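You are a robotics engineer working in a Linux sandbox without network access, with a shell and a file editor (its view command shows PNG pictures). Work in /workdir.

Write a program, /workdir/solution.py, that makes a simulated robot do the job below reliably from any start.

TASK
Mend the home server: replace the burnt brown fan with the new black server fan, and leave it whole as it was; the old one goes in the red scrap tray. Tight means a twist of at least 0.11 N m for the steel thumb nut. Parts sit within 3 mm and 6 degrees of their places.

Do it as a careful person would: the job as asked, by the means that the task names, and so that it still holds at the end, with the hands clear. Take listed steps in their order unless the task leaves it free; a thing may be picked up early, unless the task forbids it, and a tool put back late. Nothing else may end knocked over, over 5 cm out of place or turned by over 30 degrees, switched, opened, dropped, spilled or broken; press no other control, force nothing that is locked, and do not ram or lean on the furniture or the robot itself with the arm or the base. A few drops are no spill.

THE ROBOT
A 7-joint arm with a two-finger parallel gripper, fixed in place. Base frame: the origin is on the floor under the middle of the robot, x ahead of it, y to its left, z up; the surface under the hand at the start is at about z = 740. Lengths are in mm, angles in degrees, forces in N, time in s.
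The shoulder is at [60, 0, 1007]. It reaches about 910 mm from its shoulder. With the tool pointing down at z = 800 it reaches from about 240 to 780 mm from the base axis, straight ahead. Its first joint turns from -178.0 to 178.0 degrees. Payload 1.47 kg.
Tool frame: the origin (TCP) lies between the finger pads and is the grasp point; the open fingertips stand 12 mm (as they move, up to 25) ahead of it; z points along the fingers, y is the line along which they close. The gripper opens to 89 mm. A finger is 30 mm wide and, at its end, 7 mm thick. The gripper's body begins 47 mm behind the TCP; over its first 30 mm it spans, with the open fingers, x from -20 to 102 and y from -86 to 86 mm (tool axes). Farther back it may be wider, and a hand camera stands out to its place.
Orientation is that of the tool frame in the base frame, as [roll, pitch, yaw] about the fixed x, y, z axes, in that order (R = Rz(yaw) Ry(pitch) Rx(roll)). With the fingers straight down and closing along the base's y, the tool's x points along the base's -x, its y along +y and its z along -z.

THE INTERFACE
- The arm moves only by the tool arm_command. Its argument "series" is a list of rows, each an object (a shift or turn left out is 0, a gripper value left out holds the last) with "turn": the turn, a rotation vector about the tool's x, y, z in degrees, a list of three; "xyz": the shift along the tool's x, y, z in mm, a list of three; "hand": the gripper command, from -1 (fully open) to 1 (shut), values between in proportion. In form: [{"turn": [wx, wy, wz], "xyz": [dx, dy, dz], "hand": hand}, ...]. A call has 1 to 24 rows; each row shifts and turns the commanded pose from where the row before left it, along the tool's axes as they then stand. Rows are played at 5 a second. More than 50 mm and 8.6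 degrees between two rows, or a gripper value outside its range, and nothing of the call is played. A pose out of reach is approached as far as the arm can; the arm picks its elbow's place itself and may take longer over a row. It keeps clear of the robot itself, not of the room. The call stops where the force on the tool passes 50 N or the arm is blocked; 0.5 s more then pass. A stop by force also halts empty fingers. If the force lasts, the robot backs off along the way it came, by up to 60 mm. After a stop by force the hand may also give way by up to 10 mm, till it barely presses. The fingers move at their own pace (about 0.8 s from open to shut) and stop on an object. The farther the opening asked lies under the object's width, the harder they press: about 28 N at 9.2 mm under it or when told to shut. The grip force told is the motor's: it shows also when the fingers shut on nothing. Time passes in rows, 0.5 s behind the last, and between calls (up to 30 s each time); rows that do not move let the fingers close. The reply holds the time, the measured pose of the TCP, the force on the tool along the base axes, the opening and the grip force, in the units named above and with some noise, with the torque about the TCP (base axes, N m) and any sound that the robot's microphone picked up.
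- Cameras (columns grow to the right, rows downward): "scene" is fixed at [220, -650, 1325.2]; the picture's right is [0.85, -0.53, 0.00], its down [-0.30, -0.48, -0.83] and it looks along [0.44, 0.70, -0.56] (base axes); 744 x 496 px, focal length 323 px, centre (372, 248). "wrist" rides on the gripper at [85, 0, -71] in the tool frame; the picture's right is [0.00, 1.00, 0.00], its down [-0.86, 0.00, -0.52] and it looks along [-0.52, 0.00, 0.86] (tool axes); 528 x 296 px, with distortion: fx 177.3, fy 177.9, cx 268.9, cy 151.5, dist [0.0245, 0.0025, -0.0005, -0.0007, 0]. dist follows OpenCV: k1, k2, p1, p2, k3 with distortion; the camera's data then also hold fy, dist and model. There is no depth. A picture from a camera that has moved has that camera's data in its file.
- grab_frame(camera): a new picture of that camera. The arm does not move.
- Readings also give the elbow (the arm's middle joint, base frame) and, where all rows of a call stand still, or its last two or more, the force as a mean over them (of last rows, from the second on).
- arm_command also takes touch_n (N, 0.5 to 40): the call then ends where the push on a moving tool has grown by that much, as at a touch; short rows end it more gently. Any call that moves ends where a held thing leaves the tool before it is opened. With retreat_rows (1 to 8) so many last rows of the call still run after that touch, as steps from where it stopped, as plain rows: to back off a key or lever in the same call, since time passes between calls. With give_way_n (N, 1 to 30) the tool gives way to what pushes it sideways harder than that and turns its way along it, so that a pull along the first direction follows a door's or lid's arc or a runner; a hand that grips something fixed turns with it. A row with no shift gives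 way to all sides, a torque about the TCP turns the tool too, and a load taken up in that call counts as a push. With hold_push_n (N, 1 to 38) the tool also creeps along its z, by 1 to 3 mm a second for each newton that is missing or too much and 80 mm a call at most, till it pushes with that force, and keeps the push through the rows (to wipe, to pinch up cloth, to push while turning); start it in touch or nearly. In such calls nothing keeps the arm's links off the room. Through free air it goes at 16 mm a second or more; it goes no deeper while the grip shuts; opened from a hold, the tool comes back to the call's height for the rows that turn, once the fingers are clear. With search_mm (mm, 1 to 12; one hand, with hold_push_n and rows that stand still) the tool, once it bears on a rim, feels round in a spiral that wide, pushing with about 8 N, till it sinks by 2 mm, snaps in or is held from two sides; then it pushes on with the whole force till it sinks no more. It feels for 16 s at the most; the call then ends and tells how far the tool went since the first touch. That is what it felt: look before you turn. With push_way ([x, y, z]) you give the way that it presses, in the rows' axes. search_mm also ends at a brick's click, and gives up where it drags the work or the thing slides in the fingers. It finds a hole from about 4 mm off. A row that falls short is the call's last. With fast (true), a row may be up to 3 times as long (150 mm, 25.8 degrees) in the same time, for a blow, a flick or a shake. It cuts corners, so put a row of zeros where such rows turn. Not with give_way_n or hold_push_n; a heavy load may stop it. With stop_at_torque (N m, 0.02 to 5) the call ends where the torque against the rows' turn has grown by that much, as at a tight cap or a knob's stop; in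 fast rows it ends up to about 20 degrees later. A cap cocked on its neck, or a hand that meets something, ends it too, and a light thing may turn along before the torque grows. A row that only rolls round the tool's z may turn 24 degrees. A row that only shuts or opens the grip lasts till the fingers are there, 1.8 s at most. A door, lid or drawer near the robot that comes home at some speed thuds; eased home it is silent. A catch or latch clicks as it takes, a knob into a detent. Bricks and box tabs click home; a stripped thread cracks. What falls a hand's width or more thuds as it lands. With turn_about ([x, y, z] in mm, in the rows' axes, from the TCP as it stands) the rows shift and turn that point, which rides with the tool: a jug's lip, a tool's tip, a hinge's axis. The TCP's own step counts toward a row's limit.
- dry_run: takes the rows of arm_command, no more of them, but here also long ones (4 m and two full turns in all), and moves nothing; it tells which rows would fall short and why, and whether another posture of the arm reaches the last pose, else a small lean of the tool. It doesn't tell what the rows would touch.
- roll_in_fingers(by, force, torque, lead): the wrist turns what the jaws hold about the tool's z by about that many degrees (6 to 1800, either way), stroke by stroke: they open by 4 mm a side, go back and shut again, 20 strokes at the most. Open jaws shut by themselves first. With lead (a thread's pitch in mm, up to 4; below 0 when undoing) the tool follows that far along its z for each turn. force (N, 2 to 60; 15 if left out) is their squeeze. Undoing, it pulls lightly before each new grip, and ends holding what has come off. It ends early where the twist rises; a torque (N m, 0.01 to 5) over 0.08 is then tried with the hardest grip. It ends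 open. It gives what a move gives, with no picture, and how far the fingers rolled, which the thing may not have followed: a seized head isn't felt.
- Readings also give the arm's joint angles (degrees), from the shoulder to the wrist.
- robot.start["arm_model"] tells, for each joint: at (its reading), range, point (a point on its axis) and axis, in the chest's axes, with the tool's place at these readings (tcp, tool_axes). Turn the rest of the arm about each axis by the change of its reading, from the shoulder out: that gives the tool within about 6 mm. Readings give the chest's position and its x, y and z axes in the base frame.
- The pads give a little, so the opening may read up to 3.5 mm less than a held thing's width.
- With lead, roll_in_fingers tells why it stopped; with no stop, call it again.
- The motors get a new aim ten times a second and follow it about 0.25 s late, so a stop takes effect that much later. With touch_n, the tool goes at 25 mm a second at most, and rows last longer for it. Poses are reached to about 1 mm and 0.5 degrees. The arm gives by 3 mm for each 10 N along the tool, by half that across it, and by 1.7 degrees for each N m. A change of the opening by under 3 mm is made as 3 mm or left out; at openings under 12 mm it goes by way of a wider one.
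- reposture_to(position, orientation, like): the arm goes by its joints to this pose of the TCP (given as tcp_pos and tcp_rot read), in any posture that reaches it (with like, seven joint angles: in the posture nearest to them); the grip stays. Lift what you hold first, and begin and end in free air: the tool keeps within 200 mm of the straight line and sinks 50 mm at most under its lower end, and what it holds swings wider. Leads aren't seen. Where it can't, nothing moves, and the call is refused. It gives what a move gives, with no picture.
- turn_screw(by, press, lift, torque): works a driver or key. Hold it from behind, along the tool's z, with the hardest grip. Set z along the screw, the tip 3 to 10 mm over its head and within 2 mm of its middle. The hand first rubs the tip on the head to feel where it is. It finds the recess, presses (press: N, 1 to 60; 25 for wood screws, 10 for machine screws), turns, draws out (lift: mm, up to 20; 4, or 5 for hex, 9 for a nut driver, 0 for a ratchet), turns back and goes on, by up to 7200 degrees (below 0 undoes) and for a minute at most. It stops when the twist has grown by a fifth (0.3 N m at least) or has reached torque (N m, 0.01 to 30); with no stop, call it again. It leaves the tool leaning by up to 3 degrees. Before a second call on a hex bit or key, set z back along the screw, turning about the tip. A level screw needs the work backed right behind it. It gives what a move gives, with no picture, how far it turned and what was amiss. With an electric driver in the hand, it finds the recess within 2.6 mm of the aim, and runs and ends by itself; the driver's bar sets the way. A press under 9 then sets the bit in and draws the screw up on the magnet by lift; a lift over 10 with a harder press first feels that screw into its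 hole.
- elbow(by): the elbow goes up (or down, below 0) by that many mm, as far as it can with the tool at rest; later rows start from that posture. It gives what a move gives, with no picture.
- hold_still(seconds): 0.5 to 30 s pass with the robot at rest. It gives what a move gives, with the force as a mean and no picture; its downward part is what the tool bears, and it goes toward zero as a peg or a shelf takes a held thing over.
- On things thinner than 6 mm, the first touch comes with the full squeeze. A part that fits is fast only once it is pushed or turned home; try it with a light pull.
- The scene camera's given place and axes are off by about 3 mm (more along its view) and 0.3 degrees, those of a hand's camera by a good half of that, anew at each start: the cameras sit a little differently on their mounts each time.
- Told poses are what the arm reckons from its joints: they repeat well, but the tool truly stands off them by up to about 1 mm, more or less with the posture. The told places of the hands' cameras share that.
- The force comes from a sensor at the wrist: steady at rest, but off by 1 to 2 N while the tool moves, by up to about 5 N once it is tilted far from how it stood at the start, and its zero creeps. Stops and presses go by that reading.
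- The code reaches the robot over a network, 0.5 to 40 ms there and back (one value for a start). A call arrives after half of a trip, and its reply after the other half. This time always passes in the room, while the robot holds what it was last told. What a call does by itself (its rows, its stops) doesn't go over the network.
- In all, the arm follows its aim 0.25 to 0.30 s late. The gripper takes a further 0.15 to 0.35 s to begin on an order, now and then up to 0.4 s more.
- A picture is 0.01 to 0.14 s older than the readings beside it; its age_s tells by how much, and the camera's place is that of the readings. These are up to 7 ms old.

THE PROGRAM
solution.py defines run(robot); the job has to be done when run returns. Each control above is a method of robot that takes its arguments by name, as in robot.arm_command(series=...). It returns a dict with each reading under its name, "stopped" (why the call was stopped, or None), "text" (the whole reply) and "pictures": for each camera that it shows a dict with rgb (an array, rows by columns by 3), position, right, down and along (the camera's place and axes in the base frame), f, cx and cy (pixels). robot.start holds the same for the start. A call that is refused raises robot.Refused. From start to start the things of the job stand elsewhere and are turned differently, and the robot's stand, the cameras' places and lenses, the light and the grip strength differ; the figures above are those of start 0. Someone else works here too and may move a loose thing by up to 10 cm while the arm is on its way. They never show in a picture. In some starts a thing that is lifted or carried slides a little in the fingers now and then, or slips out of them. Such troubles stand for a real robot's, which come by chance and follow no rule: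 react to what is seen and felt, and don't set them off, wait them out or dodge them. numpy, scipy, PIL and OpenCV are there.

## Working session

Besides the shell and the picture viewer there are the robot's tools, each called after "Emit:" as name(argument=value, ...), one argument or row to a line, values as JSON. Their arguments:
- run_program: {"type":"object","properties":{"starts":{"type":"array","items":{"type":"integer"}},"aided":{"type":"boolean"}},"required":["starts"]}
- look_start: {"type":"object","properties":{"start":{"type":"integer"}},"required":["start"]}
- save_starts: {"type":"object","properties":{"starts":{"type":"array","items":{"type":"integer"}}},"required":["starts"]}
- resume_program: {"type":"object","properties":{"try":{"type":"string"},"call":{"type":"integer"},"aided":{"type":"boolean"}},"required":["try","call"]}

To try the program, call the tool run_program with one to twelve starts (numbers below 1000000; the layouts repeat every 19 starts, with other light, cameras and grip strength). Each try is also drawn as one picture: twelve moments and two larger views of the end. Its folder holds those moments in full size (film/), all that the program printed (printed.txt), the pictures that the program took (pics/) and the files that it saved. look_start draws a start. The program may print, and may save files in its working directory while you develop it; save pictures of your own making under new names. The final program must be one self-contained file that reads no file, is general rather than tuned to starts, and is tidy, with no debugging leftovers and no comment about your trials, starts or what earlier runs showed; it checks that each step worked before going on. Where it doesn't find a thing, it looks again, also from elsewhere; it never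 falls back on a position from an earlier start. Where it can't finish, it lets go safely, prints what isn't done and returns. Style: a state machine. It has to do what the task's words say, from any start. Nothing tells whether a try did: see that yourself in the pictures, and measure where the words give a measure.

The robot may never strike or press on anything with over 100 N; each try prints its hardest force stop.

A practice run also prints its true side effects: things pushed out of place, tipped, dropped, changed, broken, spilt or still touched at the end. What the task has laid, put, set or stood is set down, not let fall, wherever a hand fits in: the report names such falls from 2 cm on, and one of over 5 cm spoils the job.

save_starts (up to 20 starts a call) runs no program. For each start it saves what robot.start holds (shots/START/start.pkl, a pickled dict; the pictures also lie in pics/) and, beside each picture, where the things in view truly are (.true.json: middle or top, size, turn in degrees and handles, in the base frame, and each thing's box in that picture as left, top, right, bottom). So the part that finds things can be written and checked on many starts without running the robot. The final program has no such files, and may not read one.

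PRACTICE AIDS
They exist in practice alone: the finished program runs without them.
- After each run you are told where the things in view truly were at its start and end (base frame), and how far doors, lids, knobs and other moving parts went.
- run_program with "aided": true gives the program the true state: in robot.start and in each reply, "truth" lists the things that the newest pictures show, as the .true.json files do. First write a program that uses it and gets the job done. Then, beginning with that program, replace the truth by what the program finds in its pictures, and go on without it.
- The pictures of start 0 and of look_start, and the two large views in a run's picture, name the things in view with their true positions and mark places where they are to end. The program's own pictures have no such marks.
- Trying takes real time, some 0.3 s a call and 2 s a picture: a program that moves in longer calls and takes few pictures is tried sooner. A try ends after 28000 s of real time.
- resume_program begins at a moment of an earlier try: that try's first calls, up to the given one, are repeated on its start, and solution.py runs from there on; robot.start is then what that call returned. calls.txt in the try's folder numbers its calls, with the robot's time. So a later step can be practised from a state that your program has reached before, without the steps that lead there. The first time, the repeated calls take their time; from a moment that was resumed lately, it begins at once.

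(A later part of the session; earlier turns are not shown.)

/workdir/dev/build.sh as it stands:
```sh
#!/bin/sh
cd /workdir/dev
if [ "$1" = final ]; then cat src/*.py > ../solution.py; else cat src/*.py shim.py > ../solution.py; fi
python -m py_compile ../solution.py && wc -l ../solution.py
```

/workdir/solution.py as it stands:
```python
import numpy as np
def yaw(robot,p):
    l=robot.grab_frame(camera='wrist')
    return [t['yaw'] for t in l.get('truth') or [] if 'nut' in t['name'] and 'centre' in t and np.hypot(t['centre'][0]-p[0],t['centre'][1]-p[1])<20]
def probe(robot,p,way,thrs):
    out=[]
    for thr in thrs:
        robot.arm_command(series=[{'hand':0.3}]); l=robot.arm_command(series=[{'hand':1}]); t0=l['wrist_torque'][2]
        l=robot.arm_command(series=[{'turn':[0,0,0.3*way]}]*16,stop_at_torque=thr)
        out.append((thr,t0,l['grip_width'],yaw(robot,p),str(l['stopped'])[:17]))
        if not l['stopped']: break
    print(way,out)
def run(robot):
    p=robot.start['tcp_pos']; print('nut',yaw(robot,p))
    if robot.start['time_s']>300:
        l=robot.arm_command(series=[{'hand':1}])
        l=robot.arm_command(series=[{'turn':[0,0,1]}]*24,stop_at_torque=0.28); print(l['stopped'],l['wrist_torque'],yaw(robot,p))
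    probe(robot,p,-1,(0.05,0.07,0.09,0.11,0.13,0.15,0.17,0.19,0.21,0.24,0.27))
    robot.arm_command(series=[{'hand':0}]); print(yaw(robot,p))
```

```bash
cd /workdir && sed -n 480,1030p dev/src/f_job.py
```

```text
        self.arm.set_fingers(self.arm.opening + slack)
        self.left_at(place)
        if pose.tilt:
            self.arm.move(Pose(pose.point - 25 * pose.axes[:2, 2], pose.z + 25, pose.facing))
        self.rise()

    def parking(self, near, width, skew, roomy=False):
        """A pose over bare table near a given one, off the edge, with room for the part and the hand; or None.

        A roomy place lets the part tip over, and the hand slant across the arm, where the wrist is at ease."""
        table, relief = self.table, self.relief()
        room = table.room(table.bare & (relief.height(table.xy) == 0))
        points = table.xy[::3, ::3].reshape(-1, 2)
        points = points[table.read(room, points) > 25]
        radius = np.linalg.norm(points - self.arm.shoulder[:2], axis=1)
        bearing = np.degrees(np.arctan2(*(points - self.arm.shoulder[:2]).T[::-1]))
        run_out = 140 if self.part.kind is NUT else 80
        risk = (5 * shortfall(table.read(table.headroom, points), 140) + 2 * shortfall(780 - radius, run_out)
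                + 3 * shortfall(table.read(table.inland, points), run_out))
        length = np.linspace(-0.5, 0.5, 9)[:, None] * self.part.kind.size[0]
        turns, costs = range(-180, 180, 15), []
        for turn in turns:
            ends = points[:, None] + length * towards(near.facing + turn + skew)
            clearance = np.minimum(table.read(room, ends).min(axis=1), table.read(room, points) - 10)
            twist = np.abs(wrap(near.facing + turn - bearing))
            cost = (risk + np.linalg.norm(points - near.point, axis=1) + abs(turn) + 8 * shortfall(110, twist)
                    + 12 * shortfall(clearance, 42 + 20 * roomy))
            if roomy:
                cost += 3 * shortfall(50, np.abs(radius - 530))
                cost += 5 * shortfall(20, np.abs(twist - (0 if near.tilt else 85)))
            costs.append(np.where((clearance > 15) & (radius > 380) & (radius < 700), cost, np.inf))
        hand = hand_outline(width + 20)
        low = self.z(2 - (hand @ near.axes[2]).min())
        for choice in np.argsort(costs, axis=None)[:3000]:
            turn, index = divmod(choice, len(points))
            pose = replace(near, point=points[index], z=low, facing=near.facing + turns[turn])
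            if np.isinf(costs[turn][index]):
                break
            if (relief.clearance(pose.position + hand @ pose.axes.T) > 0 and self.works_at(pose)
                    and self.arm.reaches(pose.at_height(self.z(SURVEY)))):
                return pose
        return None

    def clear_parking(self):
        """Hovers over a parking place and makes sure that it is still bare; returns its pose."""
        part, near = self.part, replace(self.arm.pose, lean=0, tilt=0)
        for _ in range(4):
            pose = self.parking(near, self.arm.opening, part.skew)
            if pose is None:
                raise Hopeless('There is no room on the table for the %s.' % part.name)
            view = self.look(pose.at_height(max(self.z(TRAVEL), self.arm.pose.z)))
            half = (max(part.kind.size[0] / 2 + 10, 28), 30)
            plan = Plan(view, Frame(pose.point, pose.facing + part.skew), self.table_z, half, 2.0)
            taken = opened(plan.seen & ~self.table.shows_bare(plan), 5) > 0
            if not taken.any():
                break
            self.table.bare &= Frame(plan.xy[taken].mean(axis=0)).gap(self.table.xy, (0, 0)) > 45
        return pose

    def park(self):
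        """Stands the held part on the table."""
        self.set_down(self.clear_parking().at_height(self.z(self.part.hold)))
        self.let_go('table')
        return self.choose

    def grasp_for(self, part):
        """The best upright pose that takes a part from the table ready for fitting, or None."""
        frame, kind, relief = part.frame, part.kind, self.relief()
        if kind is NUT:
            facings = [self.arm.bearing(frame.origin) + twist for twist in (100, 70, 35, 0, -35, -70, -100)]
        else:
            facings = [frame.yaw, frame.yaw + 180]
            facings.sort(key=lambda facing: abs(self.arm.twist(frame.origin, facing)) > 100)
        for pose in (Pose(frame.origin, self.z(kind.hold), facing) for facing in facings):
            if (abs(self.arm.twist(pose.point, pose.facing)) < 150 and self.arm.reaches(pose.at_height(self.z(TRAVEL)))
                    and min(relief.clearance(pose.hand(kind.opening + more)) for more in (0, 8)) > 1):
                return pose
        return None

    def fetch(self):
        """Takes a part from the table, looking again till it lies where the hand is."""
        part = self.part
        for _ in range(6):
            grasp = self.grasp_for(part)
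            pose = grasp or self.lookout(part.frame.origin, TRAVEL)
            close = distance(self.arm.position, pose.point) < 15
            height = grasp.z + 45 if grasp and close else self.z(TRAVEL)
            view = self.look(pose.at_height(height), 60 if part.kind is FAN else 44)
            found = self.spot(view, part.frame, 20) or self.spot(view, part.frame, 110)
            if found is None:
                part.place = 'lost'
                return self.search_nearby
            steady = distance(found.origin, part.frame.origin) < 3 and abs(wrap(found.yaw - part.frame.yaw)) < 4
            part.frame = found
            if close and steady:
                break
        else:
            raise Failed('the %s does not hold still' % part.name)
        grasp = self.grasp_for(part)
        if grasp is None:
            part.body = Body(at(found.origin, self.z(part.kind.height / 2)),
                             Rotation.from_euler('z', found.yaw, degrees=True).as_matrix())
            return self.shift
        self.lower_round(grasp, part.kind.opening)
        self.take(part.frame.yaw - grasp.facing, tries_left=2)
        self.arm.move(grasp.at_height(self.z(TRAVEL)), step=20)
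        return self.choose

    # ------------------------------------------------------------ parts that have gone astray

    def search_nearby(self):
        """Looks for the part on the table round the place where it was last."""
        part = self.part
        if case_gap(self.server, part.frame.origin) == 0:
            return self.search_server
        if part.kind is FAN:
            view = self.look(self.lookout(part.frame.origin, LOOK), FULL_OPENING)
            if self.found_standing([view], part.frame, 20) or self.found_standing([view], part.frame, 120):
                return self.choose
        state = self.examine(part.frame.origin)
        if state is None and part is self.old_fan and self.fan_in_tray():
            part.place = 'tray'
            return self.choose
        return state or self.search_server

    def search_server(self):
        """Looks for the part in its own place, and then all over the server."""
        part = self.part
        u = part.slot if part.kind is NUT else 0
        self.travel(self.station(u), FULL_OPENING)
        if self.in_place(self.locate(u), LOOSE_NUT_RISE):
            part.place = 'server'
            return self.choose
        plans = self.survey_server()
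        foreign = list(map(changed, plans, self.surveys[part.kind])) if part in (*self.nuts, self.new_fan) else None
        places = self.server.moved(0, CASE_OFFSET).point(*np.mgrid[-160:161:4, -132:133:4]).reshape(-1, 2)
        if not self.found_lying(plans, foreign, places, range(9, 76, 6)):
            return self.search_table
        if case_gap(self.server, part.frame.origin) > 0:
            return self.examine(part.frame.origin) or self.shift
        return self.shift

    def in_place(self, view, rise=0.0):
        """Whether the view shows a nut on its stud, risen by so much, or a fan the right way round in its socket."""
        part = self.part
        place, z = self.server.moved(part.slot, 0, self.air), self.z(part.kind.seat + part.kind.mark)
        if part.kind is NUT:
            return find_nut(view, place.origin, z + rise, 7) is not None
        seen = find_fan(view, place, z, 8, 10) if part.kind is FAN else None
        return seen is not None and distance(seen.origin, place.origin) < 2.5

    def search_table(self):
        """Looks over the whole table, from other places each time."""
        self.map_table((12, 22, 34)[self.visits[self.search_table, self.part] % 3])
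        return self.search_map

    def search_map(self):
        """Looks closely at whatever on the map of the table might be the part."""
        part, relief = self.part, self.relief()
        places = self.table.patches(self.paint, part.kind.height + 5)
        places = [point for point in places if relief.height(point) <= TRAY_FLOOR]
        if part.kind is FAN and any(self.found_standing(self.table.views, Frame(point), 50) for point in places[:8]):
            return self.choose
        for point in places[:4]:
            state = self.examine(point)
            if state:
                return state
        raise Failed('the %s is not to be seen within reach' % part.name)

    def examine(self, point, centred=False):
        """Views a place on the table from all round; returns the next state if the part lies near it."""
        part, table, relief = self.part, self.table, self.relief()
        places = point + np.mgrid[-112:113:4, -112:113:4].reshape(2, -1).T
        open_table = table.top & (table.headroom > 35)
        places = places[table.read(open_table, places) & (case_gap(self.server, places) > 0)]
        if len(places) == 0:
            return None
        views = self.survey(Frame(point, self.arm.bearing(point) - 90), TRAVEL)
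        plans = [Plan(view, Frame(point), self.table_z, 180 + part.kind.size[0] / 2, 1.0) for view in views]
        for plan in plans:
            plan.seen &= table.read(table.inland, plan.xy) > 6
        foreign = None
        if part in (*self.nuts, self.new_fan):
            foreign = [~table.shows_bare(plan) & (relief.veil(plan) < self.z(8)) & (case_gap(self.server, plan.xy) > 2)
                       for plan in plans]
        if not self.found_lying(plans, foreign, places, range(7, 30, 5)):
            return None
        if not centred and distance(part.body.centre, point) > 45:
            return self.examine(part.frame.origin, centred=True)
        upright = part.kind is FAN or self.slant(part.body.axes) < 40
        return self.choose if upright and self.found_standing(views, part.frame, 12) else self.shift

    def found_standing(self, views, guess, within):
        for view in views:
            frame = self.spot(view, guess, within)
            if frame:
                self.part.frame, self.part.place = frame, 'table'
                return True
        return False

    def found_lying(self, plans, foreign, places, heights):
        """Fits the part to what has its colour and, where masks of that are given, does not belong there."""
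        part, relief = self.part, self.relief()
        paints = [self.paint(plan.rgb) for plan in plans]
        sights = list(map(Sight, plans, paints, foreign or paints, map(relief.veil, plans)))
        body = find_body(sights, part.kind.skin, places, [self.z(height) for height in heights])
        if body is None:
            return False
        level = relief.height(body.centre)
        floor = self.z(level) if level <= TRAY_FLOOR else None
        if part.kind is NUT:
            body = nut_at_rest(sights, NUT.skin, body, floor)
        elif part.kind is FAN and floor:
            body = fan_at_rest(FAN.skin, body, floor)
        elif part.kind is BAR and body.axes[:2, 0] @ part.frame.axes[0] < 0:
            body.axes = body.axes * (-1, -1, 1)
        if part is self.new_fan:
            body = arrow_up(sights, body)
        if body is None or not any(self.grips(body)):
            return False
        part.body, part.frame = body, Frame(body.centre, heading(body.axes[:, 0]))
        return True

    def grips(self, body):
        """The ways in which the hand can take the part as it lies."""
        relief, skin = self.relief(), self.part.kind.skin
        points, normals = body.points(skin), skin.normals @ body.axes.T
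        level_axis = body.axes[:, np.argmin(np.abs(body.axes[2]) - (0.3, 0, 0))]
        for facing in heading(level_axis) + np.arange(0, 360, 10):
            closing, twist = at(towards(facing + 90), 0), abs(self.arm.twist(body.centre, facing))
            across = (points - body.centre) @ closing
            between = np.abs(across) < 33
            square, width = normals @ closing * between, np.ptp(across[between])
            if square.max() < 0.7 or not between.all() and abs(closing @ body.axes[:, 0]) < 0.97:
                continue
            middle = body.centre + closing * (across[between].min() + width / 2)
            faces = [points[side * square > square.max() - 0.01] for side in (-1, 1)]
            gripped, beyond = points[between], points[~between & (np.abs(across) < 55)]
            squared = Rotation.align_vectors(closing, normals[square.argmax()])[0].as_matrix() @ body.axes
            for lean, slack in product(LEANS, (16, 8)):
                pose = Pose(middle[:2], middle[2] + FINGER_TIP / 2, facing, lean)
                if not self.works_at(pose):
                    continue
                tcps, costs = place_pads(pose.at_height(middle[2]), width, slack, gripped, faces, beyond, relief)
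                tried = sum(distance(miss.point, pose.point) < 35 and miss.lean == lean
                            and abs(wrap(miss.facing - facing, 180)) < 15 for miss in self.part.misses)
                costs += np.degrees(np.arccos(min(square.max(), 1))) + 0.2 * width - 1.5 * slack
                costs += 0.05 * twist + 0.15 * abs(lean) + 40 * tried
                if len(tcps):
                    yield from self.ways_to_lay(pose, tcps, costs, width, slack, Body(body.centre, squared))

    def works_at(self, pose):
        return all(self.arm.reaches(each) and self.arm.at_ease(each) for each in (pose, pose.at_height(self.z(TRAVEL))))

    def ways_to_lay(self, pose, tcps, costs, width, slack, body):
        """For each slant of the hand, the grip that leaves the part most upright and lets it sink least."""
        goals = [replace(pose, lean=lean) for lean in LEANS]
        if self.part.kind is BAR and self.slant(body.axes) > 135:
            goals += [replace(pose, lean=0, tilt=tilt) for tilt in TILTS]
        points, hand = body.points(self.part.kind.skin), hand_outline(width)
        skew = heading(body.axes[:, 0] @ pose.axes * (1, -1, 1))
        for goal in goals:
            turn = goal.axes @ pose.axes.T
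            sink = np.min(points @ turn[2]) - tcps @ turn[2] - np.min(hand @ goal.axes[2])
            totals = costs + 5 * np.maximum(sink, 0) + self.slant(turn @ body.axes) ** 2 / 50 + 0.15 * abs(goal.lean)
            tcp = tcps[totals.argmin()]
            yield Grip(totals.min(), replace(pose, point=tcp[:2], z=tcp[2]), width, width + slack, skew, goal)

    def slant(self, axes):
        """How far from upright the part is with its axes like these."""
        rises = np.clip(axes[2], -1, 1)
        if self.part.kind is BAR:
            return np.degrees(np.arccos(rises[2]) + 3 * np.arcsin(abs(rises[0])))
        return 0.0 if self.part is self.old_fan else np.degrees(np.arccos(rises[2]))

    def plan_shift(self):
        """The best grip for which there is a place to lay the part down, and the pose at that place."""
        grips = sorted(self.grips(self.part.body), key=lambda grip: grip.cost)
        if not grips:
            raise Failed('the hand cannot get at the %s' % self.part.name)
        crowded = set()
        for grip in grips:
            slant = grip.goal.lean, grip.goal.tilt
            goal = None if slant in crowded else self.parking(grip.goal, grip.width, grip.skew, roomy=True)
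            if goal:
                return grip, goal
            crowded.add(slant)
        raise Hopeless('There is no room on the table for the %s.' % self.part.name)

    def shift(self):
        """Takes the part as it lies and lays it on open table, turned as far towards upright as the wrist allows."""
        part = self.part
        part.place = 'lost'
        grip, goal = self.plan_shift()
        part.misses.append(grip.pose)
        self.lower_round(grip.pose, grip.opening, above=part.kind.height + 10)
        self.arm.set_fingers(0)
        if not 9 < self.arm.opening < grip.opening - 4:
            raise Failed('the fingers did not close on the %s' % part.name)
        held = (part.body.points(part.kind.skin) - grip.pose.position) @ grip.pose.axes
        held = np.vstack([held, hand_outline(self.arm.opening)])
        upright, taken, laid = (-(held @ axes[2]).min() for axes in (pointing_down(0), grip.pose.axes, goal.axes))
        self.now_holds(upright, skew=grip.skew)
        self.pull_out('lost')
        part.misses.clear()
        carry = self.z(max(TRAVEL, 80 + max(upright, taken, laid)))
        self.arm.move(grip.pose.at_height(carry), step=20)
        if part is self.old_fan:
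            return self.scrap_fan
        self.travel(goal.at_height(carry))
        self.set_down(goal.at_height(self.z(laid)), above=40)
        self.let_go('lost', slack=16 if part.kind is BAR else 10)
        return self.choose

    # ------------------------------------------------------------ taking the server apart

    def at_stroke_start(self, nut, rise, way):
        """Puts the open fingers round a nut on its stud, turned for a stroke (`way` 1 tightens, -1 undoes)."""
        self.travel(self.station(nut.slot), 60)
        view = self.locate(nut.slot)
        point = self.server.point(nut.slot)
        if not self.in_place(view, rise):
            nut.place, nut.frame = 'server' if nut.tight else 'lost', Frame(point)
            raise Failed('the %s is not on its stud' % nut.name)
        self.lower_round(Pose(point, self.z(NUT.seat + NUT.hold + rise), self.arm.bearing(point) + way * STROKE / 2),
                         NUT.opening)

    def wind_back(self, way):
        self.arm.set_fingers(30)
        pose = self.arm.pose
        self.arm.roll(self.arm.twist(pose.point, pose.facing) - way * STROKE / 2)

    def undo_nut(self):
        """Turns a nut off, stroke by stroke, till a light pull shows that it is free."""
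        nut = self.part
        self.at_stroke_start(nut, 0, -1)
        for stroke in range(20):
            if not self.arm.grip(NUT_WIDTH):
                raise Failed('the fingers did not close on the %s' % nut.name)
            nut.tight = False
            self.arm.roll(-STROKE, -lead_of(stroke))
            if stroke >= 9 and self.comes_free():
                self.now_holds(NUT.hold)
                self.arm.move(self.arm.pose.at_height(self.z(TRAVEL)), step=15)
                return self.park
            self.wind_back(-1)
        raise Failed('the %s does not come off' % nut.name)

    def comes_free(self):
        pose, rest = self.arm.pose, self.arm.weight()
        self.arm.move(pose.at_height(pose.z + 1.5))
        if self.arm.weight() - rest < 1.5 and not self.arm.feel(pose.z + 14, 4):
            return True
        self.arm.move(pose)
        return False

    def lift_bar(self):
        self.travel(self.station(0), 60)
        self.locate(0)
        self.lower_round(self.station(0, BAR.seat + BAR.hold), BAR.opening)
        self.take(180)
        self.pull_out('server')
        self.arm.move(self.station(0), step=15)
        return self.park

    def pull_fan(self):
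        """Tells the burnt fan by its colour and the airflow by the other fans' arrows, then pulls the fan."""
        fan, top = self.old_fan, self.z(FAN_SEAT + FAN_HEIGHT)
        self.travel(self.station(0), 60)
        view = self.locate(0)
        tops = [Plan(view, self.server.moved(u), top, (16, 11), 1.0).rgb for u in FAN_SLOTS]
        warmth = [float(np.mean(rgb[..., 0] - rgb[..., 2])) for rgb in tops]
        if max(warmth) - np.median(warmth) < 8:
            raise Failed('no fan looks burnt')
        fan.slot = self.new_fan.slot = FAN_SLOTS[int(np.argmax(warmth))]
        arrows = [find_fan(view, self.server.moved(u), top, 6) for u in FAN_SLOTS if u != fan.slot]
        arrows = [frame for frame in arrows if frame]
        if not arrows:
            raise Failed('the arrows on the sound fans are not to be seen')
        self.air = 180.0 * (abs(wrap(arrows[0].yaw - self.server.yaw)) > 90)
        self.lower_round(self.station(fan.slot, FAN.seat + FAN.hold), FAN.opening)
        self.take(self.air - 180)
        self.pull_out('server')
        self.arm.move(self.station(fan.slot), step=15)
        return self.scrap_fan

    def seek_tray(self):
        for _ in range(2):
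            for point in self.table.patches(redness, 90):
                for view in self.table.views:
                    tray = find_tray(view, Frame(point), self.z(TRAY_RIM - 8), 60)
                    if tray:
                        return tray
            self.map_table()
        raise Failed('the tray is not to be seen')

    def tray_pose(self):
        """The most upright pose that stands the held fan well inside the tray."""
        heights = [self.z(TRAY_FLOOR + self.old_fan.hold), self.z(TRAVEL)]
        here, relief, best = self.arm.pose, self.relief(), None
        for inward in (0, 14):
            point = self.tray.origin - inward * towards(self.arm.bearing(self.tray.origin))
            for turn in (0, 90, 180, 270):
                pose = self.arm.leaning(point, heights, self.tray.yaw + turn)
                twist = self.arm.twist(point, self.tray.yaw + turn)
                if pose and abs(twist) < 140:
                    cost = (10 * abs(pose.lean) + inward + 0.1 * abs(twist - self.arm.twist(here.point, here.facing))
                            + 200 * (relief.clearance(pose.hand(FULL_OPENING - 20)) < 0))
                    if best is None or cost < best[0]:
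                        best = (cost, pose)
        if best is None:
            raise Hopeless('The tray is out of reach.')
        return best[1]

    def scrap_fan(self):
        """Stands the burnt fan in the tray."""
        self.tray = self.tray or self.seek_tray()
        for _ in range(5):
            view = self.look(self.tray_pose().at_height(self.z(TRAVEL)))
            found = find_tray(view, self.tray, self.z(TRAY_RIM - 4), 120)
            if found is None:
                self.map_table()
                self.tray = self.seek_tray()
                continue
            steady = distance(found.origin, self.tray.origin) < 12 and abs(wrap(found.yaw - self.tray.yaw, 180)) < 10
            self.tray = found
            if steady:
                break
        else:
            raise Failed('the tray does not hold still')
        pose = self.tray_pose()
        self.set_down(pose)
        early = self.arm.position[2] - pose.z
        if early > 15:
            self.old_fan.hold += early
            raise Failed('the burnt fan touched down early')
        self.let_go('tray')
        return self.check_tray

    def fan_in_tray(self):
        view = self.look(self.lookout(self.tray.origin, LOOK), FULL_OPENING)
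        self.tray = find_tray(view, self.tray, self.z(TRAY_RIM - 4), 120) or self.tray
        plan = Plan(view, self.tray, self.z(TRAY_RIM), np.divide(TRAY_SIZE, 2) - 8, 1.0)
        return np.sum(opened(brownness(plan.rgb) * plan.seen > 0.5, 5)) > 250

    def check_tray(self):
        if not self.fan_in_tray():
            self.part, self.old_fan.place = self.old_fan, 'lost'
            raise Failed('the burnt fan is not in the tray')
        return self.choose

    # ------------------------------------------------------------ putting it together

    def insert(self, part, turn, rim, rest, force):
        """Lowers the held part into place; `rim` and `rest` are its underside's heights at first contact and home."""
        view = self.locate(0 if part.kind is FAN else part.slot, turn)
        offset, hold = self.offset_in_hand(part, view), part.kind.hold
        if offset is not None and (part.kind is BAR or offset < part.offset):
            part.offset = offset
        elif offset is not None:
            camera = (view.position - self.arm.position) @ self.arm.axes
            hold += (offset - part.offset) * (hold - part.kind.mark - camera[2]) / (camera[0] - offset)
        facing, above = self.server.yaw + turn, 25 if offset is None else 12
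        pose = Pose(self.server.point(part.slot) - part.offset * towards(facing), self.z(rim + hold + above), facing)
        self.arm.move(pose.at_height(self.z(TRAVEL)), pose, step=15)
        touched = self.arm.feel(self.z(rest + part.kind.hold - 7), force)
        if touched and self.arm.position[2] > self.z(rest + hold + 3):
            self.arm.feel_in(8)
        if not touched or self.arm.position[2] > self.z(rim + hold - 4):
            raise Failed('the %s did not go in' % part.name)

    def fit_fan(self):
        fan = self.new_fan
        turn = round(self.air - fan.skew) % 360
        self.insert(fan, turn, FAN.seat + 14, FAN.seat, 5)
        self.arm.feel(self.arm.aim[2] - 6, 12)
        self.let_go('lost')
        if not self.in_place(self.locate(0, turn)):
            raise Failed('the new fan does not sit in its socket')
        fan.place = 'server'
        return self.choose

    def fit_bar(self):
        self.insert(self.bar, round(self.bar.skew) % 360, NUT_TOP, BAR.seat, 5)
        self.let_go('lost')
        if abs(self.touch_top(0, BAR.seat + HANDLE_TOP) - self.z(BAR.seat + HANDLE_TOP)) > 2:
            raise Failed('the bar does not sit on its studs')
        self.bar.place = 'server'
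        return self.choose

    def fit_nut(self):
        self.insert(self.part, 180, NUT_TOP, NUT.seat + LOOSE_NUT_RISE, 4)
        self.let_go('server')
        return self.tighten_nut

    def tighten_nut(self):
        """Runs a nut down with a light grip, tightens it with a hard one, and feels that it is home."""
        nut = self.part
        self.at_stroke_start(nut, LOOSE_NUT_RISE, 1)
        for stroke in range(20):
            if not self.arm.grip(NUT_WIDTH, light=True):
                raise Failed('the fingers did not close on the %s' % nut.name)
            if self.arm.roll(STROKE, lead_of(stroke), stop_at_torque=SEATED_TORQUE):
                break
            self.wind_back(1)
        else:
            raise Failed('the %s does not take its thread' % nut.name)
        self.wind_back(0)
        withstood = [self.twist_to(TIGHT_TORQUE, 70), self.twist_to(FIRM_TORQUE, 23)]
        if not any(withstood) or abs(self.touch_top(nut.slot, NUT_TOP) - self.z(NUT_TOP)) > 1.5:
            raise Failed('the %s is not home yet' % nut.name)
        nut.tight = True
        return self.choose

    def twist_to(self, torque, angle):
        """Turns the nut slowly with a hard grip, by that angle at most; returns whether it withstood the torque."""
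        self.arm.grip(NUT_WIDTH)
        self.arm.roll(angle, per_row=angle / 23.5, stop_at_torque=torque)
        withstood = 'torque' in str(self.arm.reading['stopped']) or self.arm.reading['wrist_torque'][2] > 0.8 * torque
        self.arm.set_fingers(NUT.opening)
        return withstood

    # ------------------------------------------------------------ the end

    def inspect(self):
        """Looks into the tray once more and takes the hand clear."""
        self.check_tray()
        self.travel(self.high_station())
        print('Done: the new fan is in, the bar is clamped, and the burnt fan is in the tray.')

    def give_up(self):
        """Tells what is left to do, stands down whatever is held and takes the hand clear."""
        for part in self.parts:
            wanted = 'tray' if part is self.old_fan else 'server'
            if part.place != wanted:
                print('Not done: the %s is not in the %s.' % (part.name, wanted))
            elif not part.tight:
                print('Not done: the %s is not tight.' % part.name)
        for step in (self.park if self.arm.holding else self.recover, self.recover):
            try:
                step()
            except (Dropped, Failed, Hopeless, self.robot.Refused) as trouble:
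                print('%s: %s' % (step.__name__, trouble))


def run(robot):
    Job(robot).run()
```

```bash
cd /workdir && sed -i "s/^_DROP = .*/_DROP = {'*': 0.0}; _SEED = 0/" dev/shim.py && sh dev/build.sh && python dev/names.py
```

```text
2158 ../solution.py
unused: []
self attrs missing: set()
long lines: 0
```

Emit:
run_program(
  starts=[198,196,178,177,134,145,186,175,171,185,139,192],
  aided=true,
)

```text
start 198: the program ran to its end; ended at 753 s after 440 calls; force stops 0; side effects: none; picture: runs/028_start198/film.png
truly, at the start (base frame, mm): open home server middle [587.0, 266.0, 770.0], turned -54.0 degrees; black server fan middle [539.0, 296.0, 765.0], turned -54.0 degrees; black server fan middle [821.0, 119.0, 760.0], turned -96.0 degrees; black server fan middle [601.0, 212.0, 765.0], turned -54.0 degrees; blue fan bar middle [570.0, 254.0, 793.0], turned -54.0 degrees; steel thumb nut middle [517.0, 327.0, 794.0], turned -54.0 degrees; steel thumb nut middle [623.0, 182.0, 794.0], turned -54.0 degrees; burnt brown fan middle [570.0, 254.0, 765.0], turned -54.0 degrees; red scrap tray top [436.0, 493.0, 744.0], turned -52.0 degrees
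truly, at the end (base frame, mm): open home server middle [586.0, 267.0, 770.0], turned -54.0 degrees; black server fan middle [539.0, 296.0, 765.0], turned -54.0 degrees; black server fan middle [570.0, 254.0, 765.0], turned -54.0 degrees; black server fan middle [601.0, 212.0, 765.0], turned -53.0 degrees; blue fan bar middle [569.0, 255.0, 793.0], turned -54.0 degrees; steel thumb nut middle [516.0, 327.0, 794.0], turned -81.0 degrees; steel thumb nut middle [623.0, 182.0, 794.0], turned -46.0 degrees; burnt brown fan middle [436.0, 494.0, 764.0], turned -51.0 degrees; red scrap tray top [436.0, 493.0, 744.0], turned -52.0 degrees; server leaflet middle [745.0, 428.0, 883.0], turned -51.0 degrees; red scrap tray middle [436.0, 493.0, 754.0], turned -52.0 degrees
[440] Done: the new fan is in, the bar is clamped, and the burnt fan is in the tray.
calls 440 t 753.4

start 196: the program ran to its end; ended at 710 s after 418 calls; force stops 0; side effects: none; picture: runs/028_start196/film.png
truly, at the start (base frame, mm): open home server middle [378.0, 603.0, 770.0], turned -44.0 degrees; black server fan middle [326.0, 624.0, 765.0], turned -44.0 degrees; black server fan middle [544.0, 491.0, 760.0], turned 13.0 degrees; black server fan middle [401.0, 552.0, 765.0], turned -44.0 degrees; blue fan bar middle [363.0, 588.0, 793.0], turned -44.0 degrees; steel thumb nut middle [299.0, 651.0, 794.0], turned -44.0 degrees; steel thumb nut middle [428.0, 525.0, 794.0], turned -44.0 degrees; burnt brown fan middle [363.0, 588.0, 765.0], turned -44.0 degrees; red scrap tray top [192.0, 744.0, 744.0], turned -35.0 degrees
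truly, at the end (base frame, mm): open home server middle [377.0, 602.0, 770.0], turned -44.0 degrees; black server fan middle [326.0, 624.0, 765.0], turned -44.0 degrees; black server fan middle [364.0, 588.0, 765.0], turned -44.0 degrees; black server fan middle [400.0, 551.0, 765.0], turned -44.0 degrees; blue fan bar middle [362.0, 588.0, 793.0], turned -44.0 degrees; steel thumb nut middle [299.0, 651.0, 794.0], turned -121.0 degrees; steel thumb nut middle [428.0, 525.0, 794.0], turned -75.0 degrees; burnt brown fan middle [191.0, 734.0, 764.0], turned -124.0 degrees; red scrap tray top [192.0, 744.0, 744.0], turned -35.0 degrees; server leaflet middle [526.0, 776.0, 883.0], turned -33.0 degrees; red scrap tray middle [192.0, 744.0, 754.0], turned -35.0 degrees
[418] Done: the new fan is in, the bar is clamped, and the burnt fan is in the tray.
calls 418 t 710.4

start 178: the program ran to its end; ended at 710 s after 424 calls; force stops 0; side effects: none; picture: runs/028_start178/film.png
truly, at the start (base frame, mm): open home server middle [479.0, 410.0, 770.0], turned -31.0 degrees; black server fan middle [424.0, 419.0, 765.0], turned -31.0 degrees; black server fan middle [601.0, 215.0, 760.0], turned -12.0 degrees; black server fan middle [513.0, 365.0, 765.0], turned -31.0 degrees; blue fan bar middle [469.0, 392.0, 793.0], turned -31.0 degrees; steel thumb nut middle [392.0, 438.0, 794.0], turned -31.0 degrees; steel thumb nut middle [546.0, 346.0, 794.0], turned -31.0 degrees; burnt brown fan middle [469.0, 392.0, 765.0], turned -31.0 degrees; red scrap tray top [263.0, 581.0, 744.0], turned -37.0 degrees
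truly, at the end (base frame, mm): open home server middle [479.0, 409.0, 770.0], turned -31.0 degrees; black server fan middle [424.0, 418.0, 765.0], turned -31.0 degrees; black server fan middle [468.0, 392.0, 765.0], turned -31.0 degrees; black server fan middle [513.0, 365.0, 765.0], turned -31.0 degrees; blue fan bar middle [468.0, 392.0, 793.0], turned -31.0 degrees; steel thumb nut middle [391.0, 438.0, 794.0], turned -77.0 degrees; steel thumb nut middle [546.0, 346.0, 794.0], turned -177.0 degrees; burnt brown fan middle [262.0, 582.0, 764.0], turned -36.0 degrees; red scrap tray top [263.0, 581.0, 744.0], turned -37.0 degrees; server leaflet middle [676.0, 550.0, 883.0], turned -36.0 degrees; red scrap tray middle [263.0, 581.0, 754.0], turned -37.0 degrees
[424] Done: the new fan is in, the bar is clamped, and the burnt fan is in the tray.
calls 424 t 709.8

start 177: the program ran to its end; ended at 739 s after 435 calls; force stops 0; side effects: none; picture: runs/028_start177/film.png
truly, at the start (base frame, mm): open home server middle [378.0, 603.0, 770.0], turned -44.0 degrees; black server fan middle [326.0, 624.0, 765.0], turned -44.0 degrees; black server fan middle [544.0, 491.0, 760.0], turned 13.0 degrees; black server fan middle [401.0, 552.0, 765.0], turned -44.0 degrees; blue fan bar middle [363.0, 588.0, 793.0], turned -44.0 degrees; steel thumb nut middle [299.0, 651.0, 794.0], turned -44.0 degrees; steel thumb nut middle [428.0, 525.0, 794.0], turned -44.0 degrees; burnt brown fan middle [363.0, 588.0, 765.0], turned -44.0 degrees; red scrap tray top [192.0, 744.0, 744.0], turned -35.0 degrees
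truly, at the end (base frame, mm): open home server middle [378.0, 603.0, 770.0], turned -44.0 degrees; black server fan middle [326.0, 624.0, 765.0], turned -44.0 degrees; black server fan middle [363.0, 588.0, 765.0], turned -44.0 degrees; black server fan middle [401.0, 551.0, 765.0], turned -44.0 degrees; blue fan bar middle [363.0, 588.0, 793.0], turned -44.0 degrees; steel thumb nut middle [299.0, 650.0, 794.0], turned -105.0 degrees; steel thumb nut middle [428.0, 525.0, 794.0], turned -40.0 degrees; burnt brown fan middle [191.0, 734.0, 764.0], turned -125.0 degrees; red scrap tray top [192.0, 744.0, 744.0], turned -35.0 degrees; server leaflet middle [526.0, 776.0, 883.0], turned -33.0 degrees; red scrap tray middle [192.0, 744.0, 754.0], turned -35.0 degrees
[435] Done: the new fan is in, the bar is clamped, and the burnt fan is in the tray.
calls 435 t 739.1

start 134: the program ran to its end; ended at 700 s after 412 calls; force stops 0; side effects: none; picture: runs/028_start134/film.png
truly, at the start (base frame, mm): open home server middle [479.0, 385.0, 770.0], turned -48.0 degrees; black server fan middle [429.0, 410.0, 765.0], turned -48.0 degrees; black server fan middle [654.0, 124.0, 760.0], turned 28.0 degrees; black server fan middle [498.0, 333.0, 765.0], turned -48.0 degrees; blue fan bar middle [463.0, 371.0, 793.0], turned -48.0 degrees; steel thumb nut middle [403.0, 438.0, 794.0], turned -48.0 degrees; steel thumb nut middle [524.0, 304.0, 794.0], turned -48.0 degrees; burnt brown fan middle [463.0, 371.0, 765.0], turned -48.0 degrees; red scrap tray top [334.0, 572.0, 744.0], turned -54.0 degrees
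truly, at the end (base frame, mm): open home server middle [478.0, 384.0, 770.0], turned -48.0 degrees; black server fan middle [428.0, 409.0, 765.0], turned -48.0 degrees; black server fan middle [463.0, 371.0, 765.0], turned -48.0 degrees; black server fan middle [497.0, 332.0, 765.0], turned -48.0 degrees; blue fan bar middle [462.0, 371.0, 793.0], turned -48.0 degrees; steel thumb nut middle [402.0, 437.0, 794.0], turned -118.0 degrees; steel thumb nut middle [523.0, 304.0, 794.0], turned -39.0 degrees; burnt brown fan middle [333.0, 573.0, 764.0], turned -55.0 degrees; red scrap tray top [334.0, 572.0, 744.0], turned -54.0 degrees; server leaflet middle [715.0, 439.0, 883.0], turned -54.0 degrees; red scrap tray middle [334.0, 572.0, 754.0], turned -54.0 degrees
[412] Done: the new fan is in, the bar is clamped, and the burnt fan is in the tray.
calls 412 t 699.5

start 145: the program ran to its end; ended at 683 s after 411 calls; force stops 0; side effects: none; picture: runs/028_start145/film.png
truly, at the start (base frame, mm): open home server middle [431.0, 410.0, 770.0], turned -23.0 degrees; black server fan middle [375.0, 411.0, 765.0], turned -23.0 degrees; black server fan middle [652.0, 356.0, 760.0], turned -36.0 degrees; black server fan middle [472.0, 371.0, 765.0], turned -23.0 degrees; blue fan bar middle [423.0, 391.0, 793.0], turned -23.0 degrees; steel thumb nut middle [340.0, 426.0, 794.0], turned -23.0 degrees; steel thumb nut middle [507.0, 357.0, 794.0], turned -23.0 degrees; burnt brown fan middle [423.0, 391.0, 765.0], turned -23.0 degrees; red scrap tray top [264.0, 584.0, 744.0], turned -38.0 degrees
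truly, at the end (base frame, mm): open home server middle [431.0, 410.0, 770.0], turned -23.0 degrees; black server fan middle [375.0, 410.0, 765.0], turned -23.0 degrees; black server fan middle [423.0, 391.0, 765.0], turned -23.0 degrees; black server fan middle [471.0, 370.0, 765.0], turned -22.0 degrees; blue fan bar middle [422.0, 390.0, 793.0], turned -23.0 degrees; steel thumb nut middle [340.0, 425.0, 794.0], turned -73.0 degrees; steel thumb nut middle [506.0, 356.0, 794.0], turned -9.0 degrees; burnt brown fan middle [263.0, 583.0, 764.0], turned -39.0 degrees; red scrap tray top [264.0, 584.0, 744.0], turned -38.0 degrees; server leaflet middle [635.0, 572.0, 883.0], turned -39.0 degrees; red scrap tray middle [264.0, 584.0, 754.0], turned -38.0 degrees
[411] Done: the new fan is in, the bar is clamped, and the burnt fan is in the tray.
calls 411 t 683.0

start 186: the program ran to its end; ended at 782 s after 452 calls; force stops 0; side effects: none; picture: runs/028_start186/film.png
truly, at the start (base frame, mm): open home server middle [616.0, 340.0, 770.0], turned -61.0 degrees; black server fan middle [573.0, 376.0, 765.0], turned -61.0 degrees; black server fan middle [798.0, 228.0, 760.0], turned 36.0 degrees; black server fan middle [623.0, 285.0, 765.0], turned -61.0 degrees; blue fan bar middle [598.0, 330.0, 793.0], turned -61.0 degrees; steel thumb nut middle [555.0, 409.0, 794.0], turned -61.0 degrees; steel thumb nut middle [641.0, 251.0, 794.0], turned -61.0 degrees; burnt brown fan middle [598.0, 330.0, 765.0], turned -61.0 degrees; red scrap tray top [416.0, 548.0, 744.0], turned -45.0 degrees
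truly, at the end (base frame, mm): open home server middle [615.0, 340.0, 770.0], turned -61.0 degrees; black server fan middle [572.0, 375.0, 765.0], turned -61.0 degrees; black server fan middle [597.0, 329.0, 765.0], turned -61.0 degrees; black server fan middle [622.0, 284.0, 765.0], turned -61.0 degrees; blue fan bar middle [597.0, 329.0, 793.0], turned -62.0 degrees; steel thumb nut middle [554.0, 409.0, 794.0], turned -112.0 degrees; steel thumb nut middle [640.0, 251.0, 794.0], turned -67.0 degrees; burnt brown fan middle [417.0, 549.0, 764.0], turned -45.0 degrees; red scrap tray top [416.0, 548.0, 744.0], turned -45.0 degrees; server leaflet middle [759.0, 525.0, 883.0], turned -45.0 degrees; red scrap tray middle [416.0, 548.0, 754.0], turned -45.0 degrees
[452] Done: the new fan is in, the bar is clamped, and the burnt fan is in the tray.
calls 452 t 782.2

start 175: the program ran to its end; ended at 740 s after 411 calls; force stops 0; side effects: none; picture: runs/028_start175/film.png
truly, at the start (base frame, mm): open home server middle [519.0, 370.0, 770.0], turned -23.0 degrees; black server fan middle [463.0, 371.0, 765.0], turned -23.0 degrees; black server fan middle [641.0, 195.0, 760.0], turned 157.0 degrees; black server fan middle [559.0, 331.0, 765.0], turned -23.0 degrees; blue fan bar middle [511.0, 351.0, 793.0], turned -23.0 degrees; steel thumb nut middle [428.0, 386.0, 794.0], turned -23.0 degrees; steel thumb nut middle [594.0, 316.0, 794.0], turned -23.0 degrees; burnt brown fan middle [511.0, 351.0, 765.0], turned -23.0 degrees; red scrap tray top [356.0, 555.0, 744.0], turned -44.0 degrees; red scrap tray middle [356.0, 555.0, 754.0], turned -44.0 degrees
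truly, at the end (base frame, mm): open home server middle [518.0, 370.0, 770.0], turned -23.0 degrees; black server fan middle [462.0, 371.0, 765.0], turned -23.0 degrees; black server fan middle [510.0, 351.0, 765.0], turned -23.0 degrees; black server fan middle [558.0, 331.0, 765.0], turned -23.0 degrees; blue fan bar middle [509.0, 350.0, 793.0], turned -23.0 degrees; steel thumb nut middle [427.0, 386.0, 794.0], turned -58.0 degrees; steel thumb nut middle [593.0, 316.0, 794.0], turned -1.0 degrees; burnt brown fan middle [355.0, 556.0, 764.0], turned -45.0 degrees; red scrap tray top [356.0, 555.0, 744.0], turned -44.0 degrees; server leaflet middle [641.0, 602.0, 883.0], turned -45.0 degrees; red scrap tray middle [356.0, 555.0, 754.0], turned -44.0 degrees
[411] Done: the new fan is in, the bar is clamped, and the burnt fan is in the tray.
calls 411 t 739.6

start 171: the program ran to its end; ended at 740 s after 427 calls; force stops 0; side effects: none; picture: runs/028_start171/film.png
truly, at the start (base frame, mm): open home server middle [478.0, 477.0, 770.0], turned -50.0 degrees; black server fan middle [429.0, 504.0, 765.0], turned -50.0 degrees; black server fan middle [672.0, 375.0, 760.0], turned -120.0 degrees; black server fan middle [495.0, 424.0, 765.0], turned -50.0 degrees; blue fan bar middle [462.0, 464.0, 793.0], turned -50.0 degrees; steel thumb nut middle [404.0, 533.0, 794.0], turned -50.0 degrees; steel thumb nut middle [520.0, 395.0, 794.0], turned -50.0 degrees; burnt brown fan middle [462.0, 464.0, 765.0], turned -50.0 degrees
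truly, at the end (base frame, mm): open home server middle [477.0, 477.0, 770.0], turned -50.0 degrees; black server fan middle [428.0, 503.0, 765.0], turned -50.0 degrees; black server fan middle [462.0, 464.0, 765.0], turned -50.0 degrees; black server fan middle [495.0, 423.0, 765.0], turned -50.0 degrees; blue fan bar middle [461.0, 463.0, 793.0], turned -50.0 degrees; steel thumb nut middle [404.0, 532.0, 794.0], turned -119.0 degrees; steel thumb nut middle [520.0, 395.0, 794.0], turned -50.0 degrees; burnt brown fan middle [239.0, 676.0, 764.0], turned -35.0 degrees; red scrap tray top [240.0, 676.0, 744.0], turned -34.0 degrees; server leaflet middle [555.0, 711.0, 883.0], turned -32.0 degrees
[427] Done: the new fan is in, the bar is clamped, and the burnt fan is in the tray.
calls 427 t 740.2

start 185: the program ran to its end; ended at 791 s after 463 calls; force stops 0; side effects: none; picture: runs/028_start185/film.png
truly, at the start (base frame, mm): open home server middle [454.0, 355.0, 770.0], turned -55.0 degrees; black server fan middle [408.0, 386.0, 765.0], turned -55.0 degrees; black server fan middle [596.0, 161.0, 760.0], turned 87.0 degrees; black server fan middle [468.0, 301.0, 765.0], turned -55.0 degrees; blue fan bar middle [438.0, 343.0, 793.0], turned -55.0 degrees; steel thumb nut middle [490.0, 270.0, 794.0], turned -55.0 degrees; burnt brown fan middle [438.0, 343.0, 765.0], turned -55.0 degrees; red scrap tray top [242.0, 576.0, 744.0], turned -41.0 degrees
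truly, at the end (base frame, mm): open home server middle [454.0, 355.0, 770.0], turned -55.0 degrees; black server fan middle [407.0, 386.0, 765.0], turned -55.0 degrees; black server fan middle [438.0, 344.0, 765.0], turned -55.0 degrees; black server fan middle [467.0, 301.0, 765.0], turned -55.0 degrees; blue fan bar middle [437.0, 344.0, 793.0], turned -55.0 degrees; steel thumb nut middle [386.0, 417.0, 794.0], turned -122.0 degrees; steel thumb nut middle [489.0, 270.0, 794.0], turned 144.0 degrees; burnt brown fan middle [241.0, 576.0, 764.0], turned -41.0 degrees; red scrap tray top [242.0, 576.0, 744.0], turned -41.0 degrees; server leaflet middle [511.0, 625.0, 883.0], turned -43.0 degrees
[240] fetch: the new fan slipped
[463] Done: the new fan is in, the bar is clamped, and the burnt fan is in the tray.
calls 463 t 791.0

start 139: the program ran to its end; ended at 732 s after 428 calls; force stops 0; side effects: none; picture: runs/028_start139/film.png
truly, at the start (base frame, mm): open home server middle [378.0, 603.0, 770.0], turned -44.0 degrees; black server fan middle [326.0, 624.0, 765.0], turned -44.0 degrees; black server fan middle [544.0, 491.0, 760.0], turned 13.0 degrees; black server fan middle [401.0, 552.0, 765.0], turned -44.0 degrees; blue fan bar middle [363.0, 588.0, 793.0], turned -44.0 degrees; steel thumb nut middle [299.0, 651.0, 794.0], turned -44.0 degrees; steel thumb nut middle [428.0, 525.0, 794.0], turned -44.0 degrees; burnt brown fan middle [363.0, 588.0, 765.0], turned -44.0 degrees; red scrap tray top [192.0, 744.0, 744.0], turned -35.0 degrees
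truly, at the end (base frame, mm): open home server middle [377.0, 601.0, 770.0], turned -43.0 degrees; black server fan middle [325.0, 621.0, 765.0], turned -43.0 degrees; black server fan middle [363.0, 586.0, 765.0], turned -43.0 degrees; black server fan middle [400.0, 550.0, 765.0], turned -43.0 degrees; blue fan bar middle [362.0, 586.0, 793.0], turned -44.0 degrees; steel thumb nut middle [297.0, 648.0, 794.0], turned -122.0 degrees; steel thumb nut middle [428.0, 524.0, 794.0], turned -65.0 degrees; burnt brown fan middle [190.0, 732.0, 764.0], turned -125.0 degrees; red scrap tray top [192.0, 744.0, 744.0], turned -35.0 degrees; server leaflet middle [526.0, 776.0, 883.0], turned -33.0 degrees; red scrap tray middle [192.0, 744.0, 754.0], turned -35.0 degrees
[242] fetch: the fingers did not close on the bar
[428] Done: the new fan is in, the bar is clamped, and the burnt fan is in the tray.
calls 428 t 731.6

start 192: the program ran to its end; ended at 697 s after 415 calls; force stops 0; side effects: none; picture: runs/028_start192/film.png
truly, at the start (base frame, mm): open home server middle [544.0, 277.0, 770.0], turned -43.0 degrees; black server fan middle [492.0, 298.0, 765.0], turned -43.0 degrees; black server fan middle [726.0, 199.0, 760.0], turned 180.0 degrees; black server fan middle [568.0, 227.0, 765.0], turned -43.0 degrees; blue fan bar middle [530.0, 262.0, 793.0], turned -43.0 degrees; steel thumb nut middle [465.0, 324.0, 794.0], turned -43.0 degrees; steel thumb nut middle [596.0, 201.0, 794.0], turned -43.0 degrees; burnt brown fan middle [530.0, 262.0, 765.0], turned -43.0 degrees; red scrap tray top [316.0, 533.0, 744.0], turned -47.0 degrees
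truly, at the end (base frame, mm): open home server middle [543.0, 277.0, 770.0], turned -43.0 degrees; black server fan middle [491.0, 297.0, 765.0], turned -43.0 degrees; black server fan middle [529.0, 262.0, 765.0], turned -43.0 degrees; black server fan middle [567.0, 226.0, 765.0], turned -43.0 degrees; blue fan bar middle [529.0, 262.0, 793.0], turned -44.0 degrees; steel thumb nut middle [464.0, 323.0, 794.0], turned -95.0 degrees; steel thumb nut middle [595.0, 200.0, 794.0], turned -4.0 degrees; burnt brown fan middle [315.0, 534.0, 764.0], turned -46.0 degrees; red scrap tray top [316.0, 533.0, 744.0], turned -47.0 degrees; server leaflet middle [596.0, 523.0, 883.0], turned -46.0 degrees
[415] Done: the new fan is in, the bar is clamped, and the burnt fan is in the tray.
calls 415 t 696.6
```

```bash
cd /workdir; for d in runs/028_*; do echo $d; grep -E "stop_at_torque': 0\.2" $d/log.txt | sed -E "s/^([0-9]+) arm_ ([0-9]+) \{'stop_at_torque': ([0-9.]+)\}.* (\[[-0-9., ]+\]) F .* T ([-0-9.]+) w ([0-9.]+) ([0-9.]+) .*\] (.*)/\1 \3 \4 T \5 w \6 \7 \8/" | cut -c1-170; done
```

```text
runs/028_start134
326 0.2 [-179.9, 0.4, 44.3] T -0.02 w 19.6 27.5 stopped in row 4: the torque grew by the amount asked; the commanded pose is now the measured one
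329 0.27 [180.0, 0.1, 21.9] T 0.13 w 20.0 28.0 
401 0.2 [-180.0, -0.1, 4.0] T -0.08 w 18.4 27.5 stopped in row 12: the torque grew by the amount asked; the commanded pose is now the measured one
404 0.27 [-180.0, -0.2, -18.2] T 0.02 w 18.9 28.0 stopped in row 24: the torque grew by the amount asked; the commanded pose is now the measured one
runs/028_start139
342 0.2 [-179.9, 0.6, 42.8] T -0.01 w 18.3 28.4 stopped in row 10: the torque grew by the amount asked; the commanded pose is now the measured one
345 0.27 [180.0, 0.6, 34.2] T -0.09 w 18.3 27.7 stopped in row 11: the torque grew by the amount asked; the commanded pose is now the measured one
417 0.2 [-179.9, 0.2, 22.7] T -0.11 w 18.3 28.5 stopped in row 13: the torque grew by the amount asked; the commanded pose is now the measured one
420 0.27 [-180.0, 0.1, 0.4] T 0.18 w 18.8 27.9 
runs/028_start145
326 0.2 [-180.0, -0.3, 43.8] T -0.06 w 18.4 27.8 stopped in row 6: the torque grew by the amount asked; the commanded pose is now the measured one
329 0.27 [-180.0, -0.3, 38.0] T -0.05 w 18.4 28.2 stopped in row 8: the torque grew by the amount asked; the commanded pose is now the measured one
400 0.2 [-179.9, -0.1, -30.7] T 0.22 w 18.9 28.4 
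403 0.27 [-179.9, -0.1, -34.0] T 0.04 w 18.9 28.0 stopped in row 4: the torque grew by the amount asked; the commanded pose is now the measured one
runs/028_start171
342 0.2 [-179.9, -0.1, 49.9] T 0.02 w 19.2 28.0 stopped in row 4: the torque grew by the amount asked; the commanded pose is now the measured one
345 0.27 [-180.0, -0.1, 34.6] T 0.02 w 19.2 28.1 stopped in row 19: the torque grew by the amount asked; the commanded pose is now the measured one
416 0.2 [-180.0, 0.0, 22.1] T -0.01 w 19.5 27.5 stopped in row 9: the torque grew by the amount asked; the commanded pose is now the measured one
419 0.27 [180.0, 0.1, -0.3] T 0.26 w 20.0 27.8 
runs/028_start175
326 0.2 [179.6, 0.3, 45.5] T -0.07 w 20.1 28.0 stopped in row 3: the torque grew by the amount asked; the commanded pose is now the measured one
329 0.27 [179.6, 0.3, 23.0] T 0.08 w 19.6 27.7 
400 0.2 [179.8, 0.1, -14.5] T -0.01 w 19.2 28.0 stopped in row 18: the torque grew by the amount asked; the commanded pose is now the measured one
403 0.27 [179.8, 0.2, -37.0] T 0.22 w 19.6 28.1 
runs/028_start177
350 0.2 [179.9, 0.1, 57.2] T -0.09 w 18.4 27.6 stopped in row 6: the torque grew by the amount asked; the commanded pose is now the measured one
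353 0.27 [179.9, 0.1, 50.9] T -0.02 w 18.7 27.8 stopped in row 8: the torque grew by the amount asked; the commanded pose is now the measured one
424 0.2 [-179.8, 0.0, 3.8] T -0.1 w 18.4 28.1 stopped in row 19: the torque grew by the amount asked; the commanded pose is now the measured one
427 0.27 [-179.9, 0.0, -18.6] T 0.22 w 18.7 28.0 
runs/028_start178
338 0.2 [-179.9, 0.1, 40.0] T -0.08 w 18.3 27.9 stopped in row 6: the torque grew by the amount asked; the commanded pose is now the measured one
341 0.27 [180.0, 0.0, 33.8] T -0.08 w 18.3 27.6 stopped in row 9: the torque grew by the amount asked; the commanded pose is now the measured one
412 0.2 [-179.9, 0.2, 1.4] T -0.11 w 18.3 28.1 stopped in row 13: the torque grew by the amount asked; the commanded pose is now the measured one
415 0.27 [-180.0, 0.1, -21.0] T 0.27 w 18.7 28.5 
runs/028_start185
378 0.2 [-180.0, -0.1, 45.1] T -0.08 w 18.3 28.1 stopped in row 4: the torque grew by the amount asked; the commanded pose is now the measured one
381 0.27 [-180.0, -0.1, 34.1] T -0.07 w 18.3 27.5 stopped in row 14: the torque grew by the amount asked; the commanded pose is now the measured one
452 0.2 [179.9, 0.3, 7.3] T -0.08 w 18.3 28.0 stopped in row 10: the torque grew by the amount asked; the commanded pose is now the measured one
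455 0.27 [179.9, 0.2, -15.2] T 0.17 w 18.8 27.9 
runs/028_start186
364 0.2 [-179.9, 0.5, 38.0] T -0.08 w 19.7 27.9 stopped in row 3: the torque grew by the amount asked; the commanded pose is now the measured one
367 0.27 [-180.0, 0.4, 15.6] T 0.1 w 19.7 28.0 
439 0.2 [-179.8, -0.1, -42.3] T -0.07 w 18.3 27.8 stopped in row 24: the torque grew by the amount asked; the commanded pose is now the measured one
442 0.27 [-179.9, -0.1, -46.6] T -0.09 w 18.8 28.0 stopped in row 7: the torque grew by the amount asked; the commanded pose is now the measured one
runs/028_start192
330 0.2 [179.8, -0.1, 26.1] T -0.07 w 18.5 28.1 stopped in row 5: the torque grew by the amount asked; the commanded pose is now the measured one
333 0.27 [179.9, 0.0, 16.1] T 0.08 w 18.5 27.7 stopped in row 13: the torque grew by the amount asked; the commanded pose is now the measured one
404 0.2 [180.0, 0.0, -1.9] T -0.09 w 20.1 27.7 stopped in row 10: the torque grew by the amount asked; the commanded pose is now the measured one
407 0.27 [-180.0, 0.0, -24.6] T 0.05 w 18.8 27.7 
runs/028_start196
331 0.2 [179.9, -0.2, 41.3] T -0.09 w 18.4 27.6 stopped in row 11: the torque grew by the amount asked; the commanded pose is now the measured one
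334 0.27 [179.9, -0.3, 33.6] T -0.06 w 18.8 27.9 stopped in row 10: the torque grew by the amount asked; the commanded pose is now the measured one
407 0.2 [-179.8, -0.1, -8.1] T -0.1 w 18.4 27.6 stopped in row 23: the torque grew by the amount asked; the commanded pose is now the measured one
410 0.27 [-179.9, -0.1, -8.4] T -0.09 w 18.4 27.7 stopped in row 3: the torque grew by the amount asked; the commanded pose is now the measured one
runs/028_start198
351 0.2 [180.0, -0.2, -3.3] T 0.02 w 18.4 27.5 stopped in row 14: the torque grew by the amount asked; the commanded pose is now the measured one
354 0.27 [-180.0, -0.3, -15.8] T -0.07 w 18.9 27.8 stopped in row 15: the torque grew by the amount asked; the commanded pose is now the measured one
427 0.2 [179.8, 0.1, -2.5] T -0.16 w 18.4 27.6 stopped in row 8: the torque grew by the amount asked; the commanded pose is now the measured one
430 0.27 [179.9, 0.1, -24.8] T 0.21 w 18.9 28.0 
```

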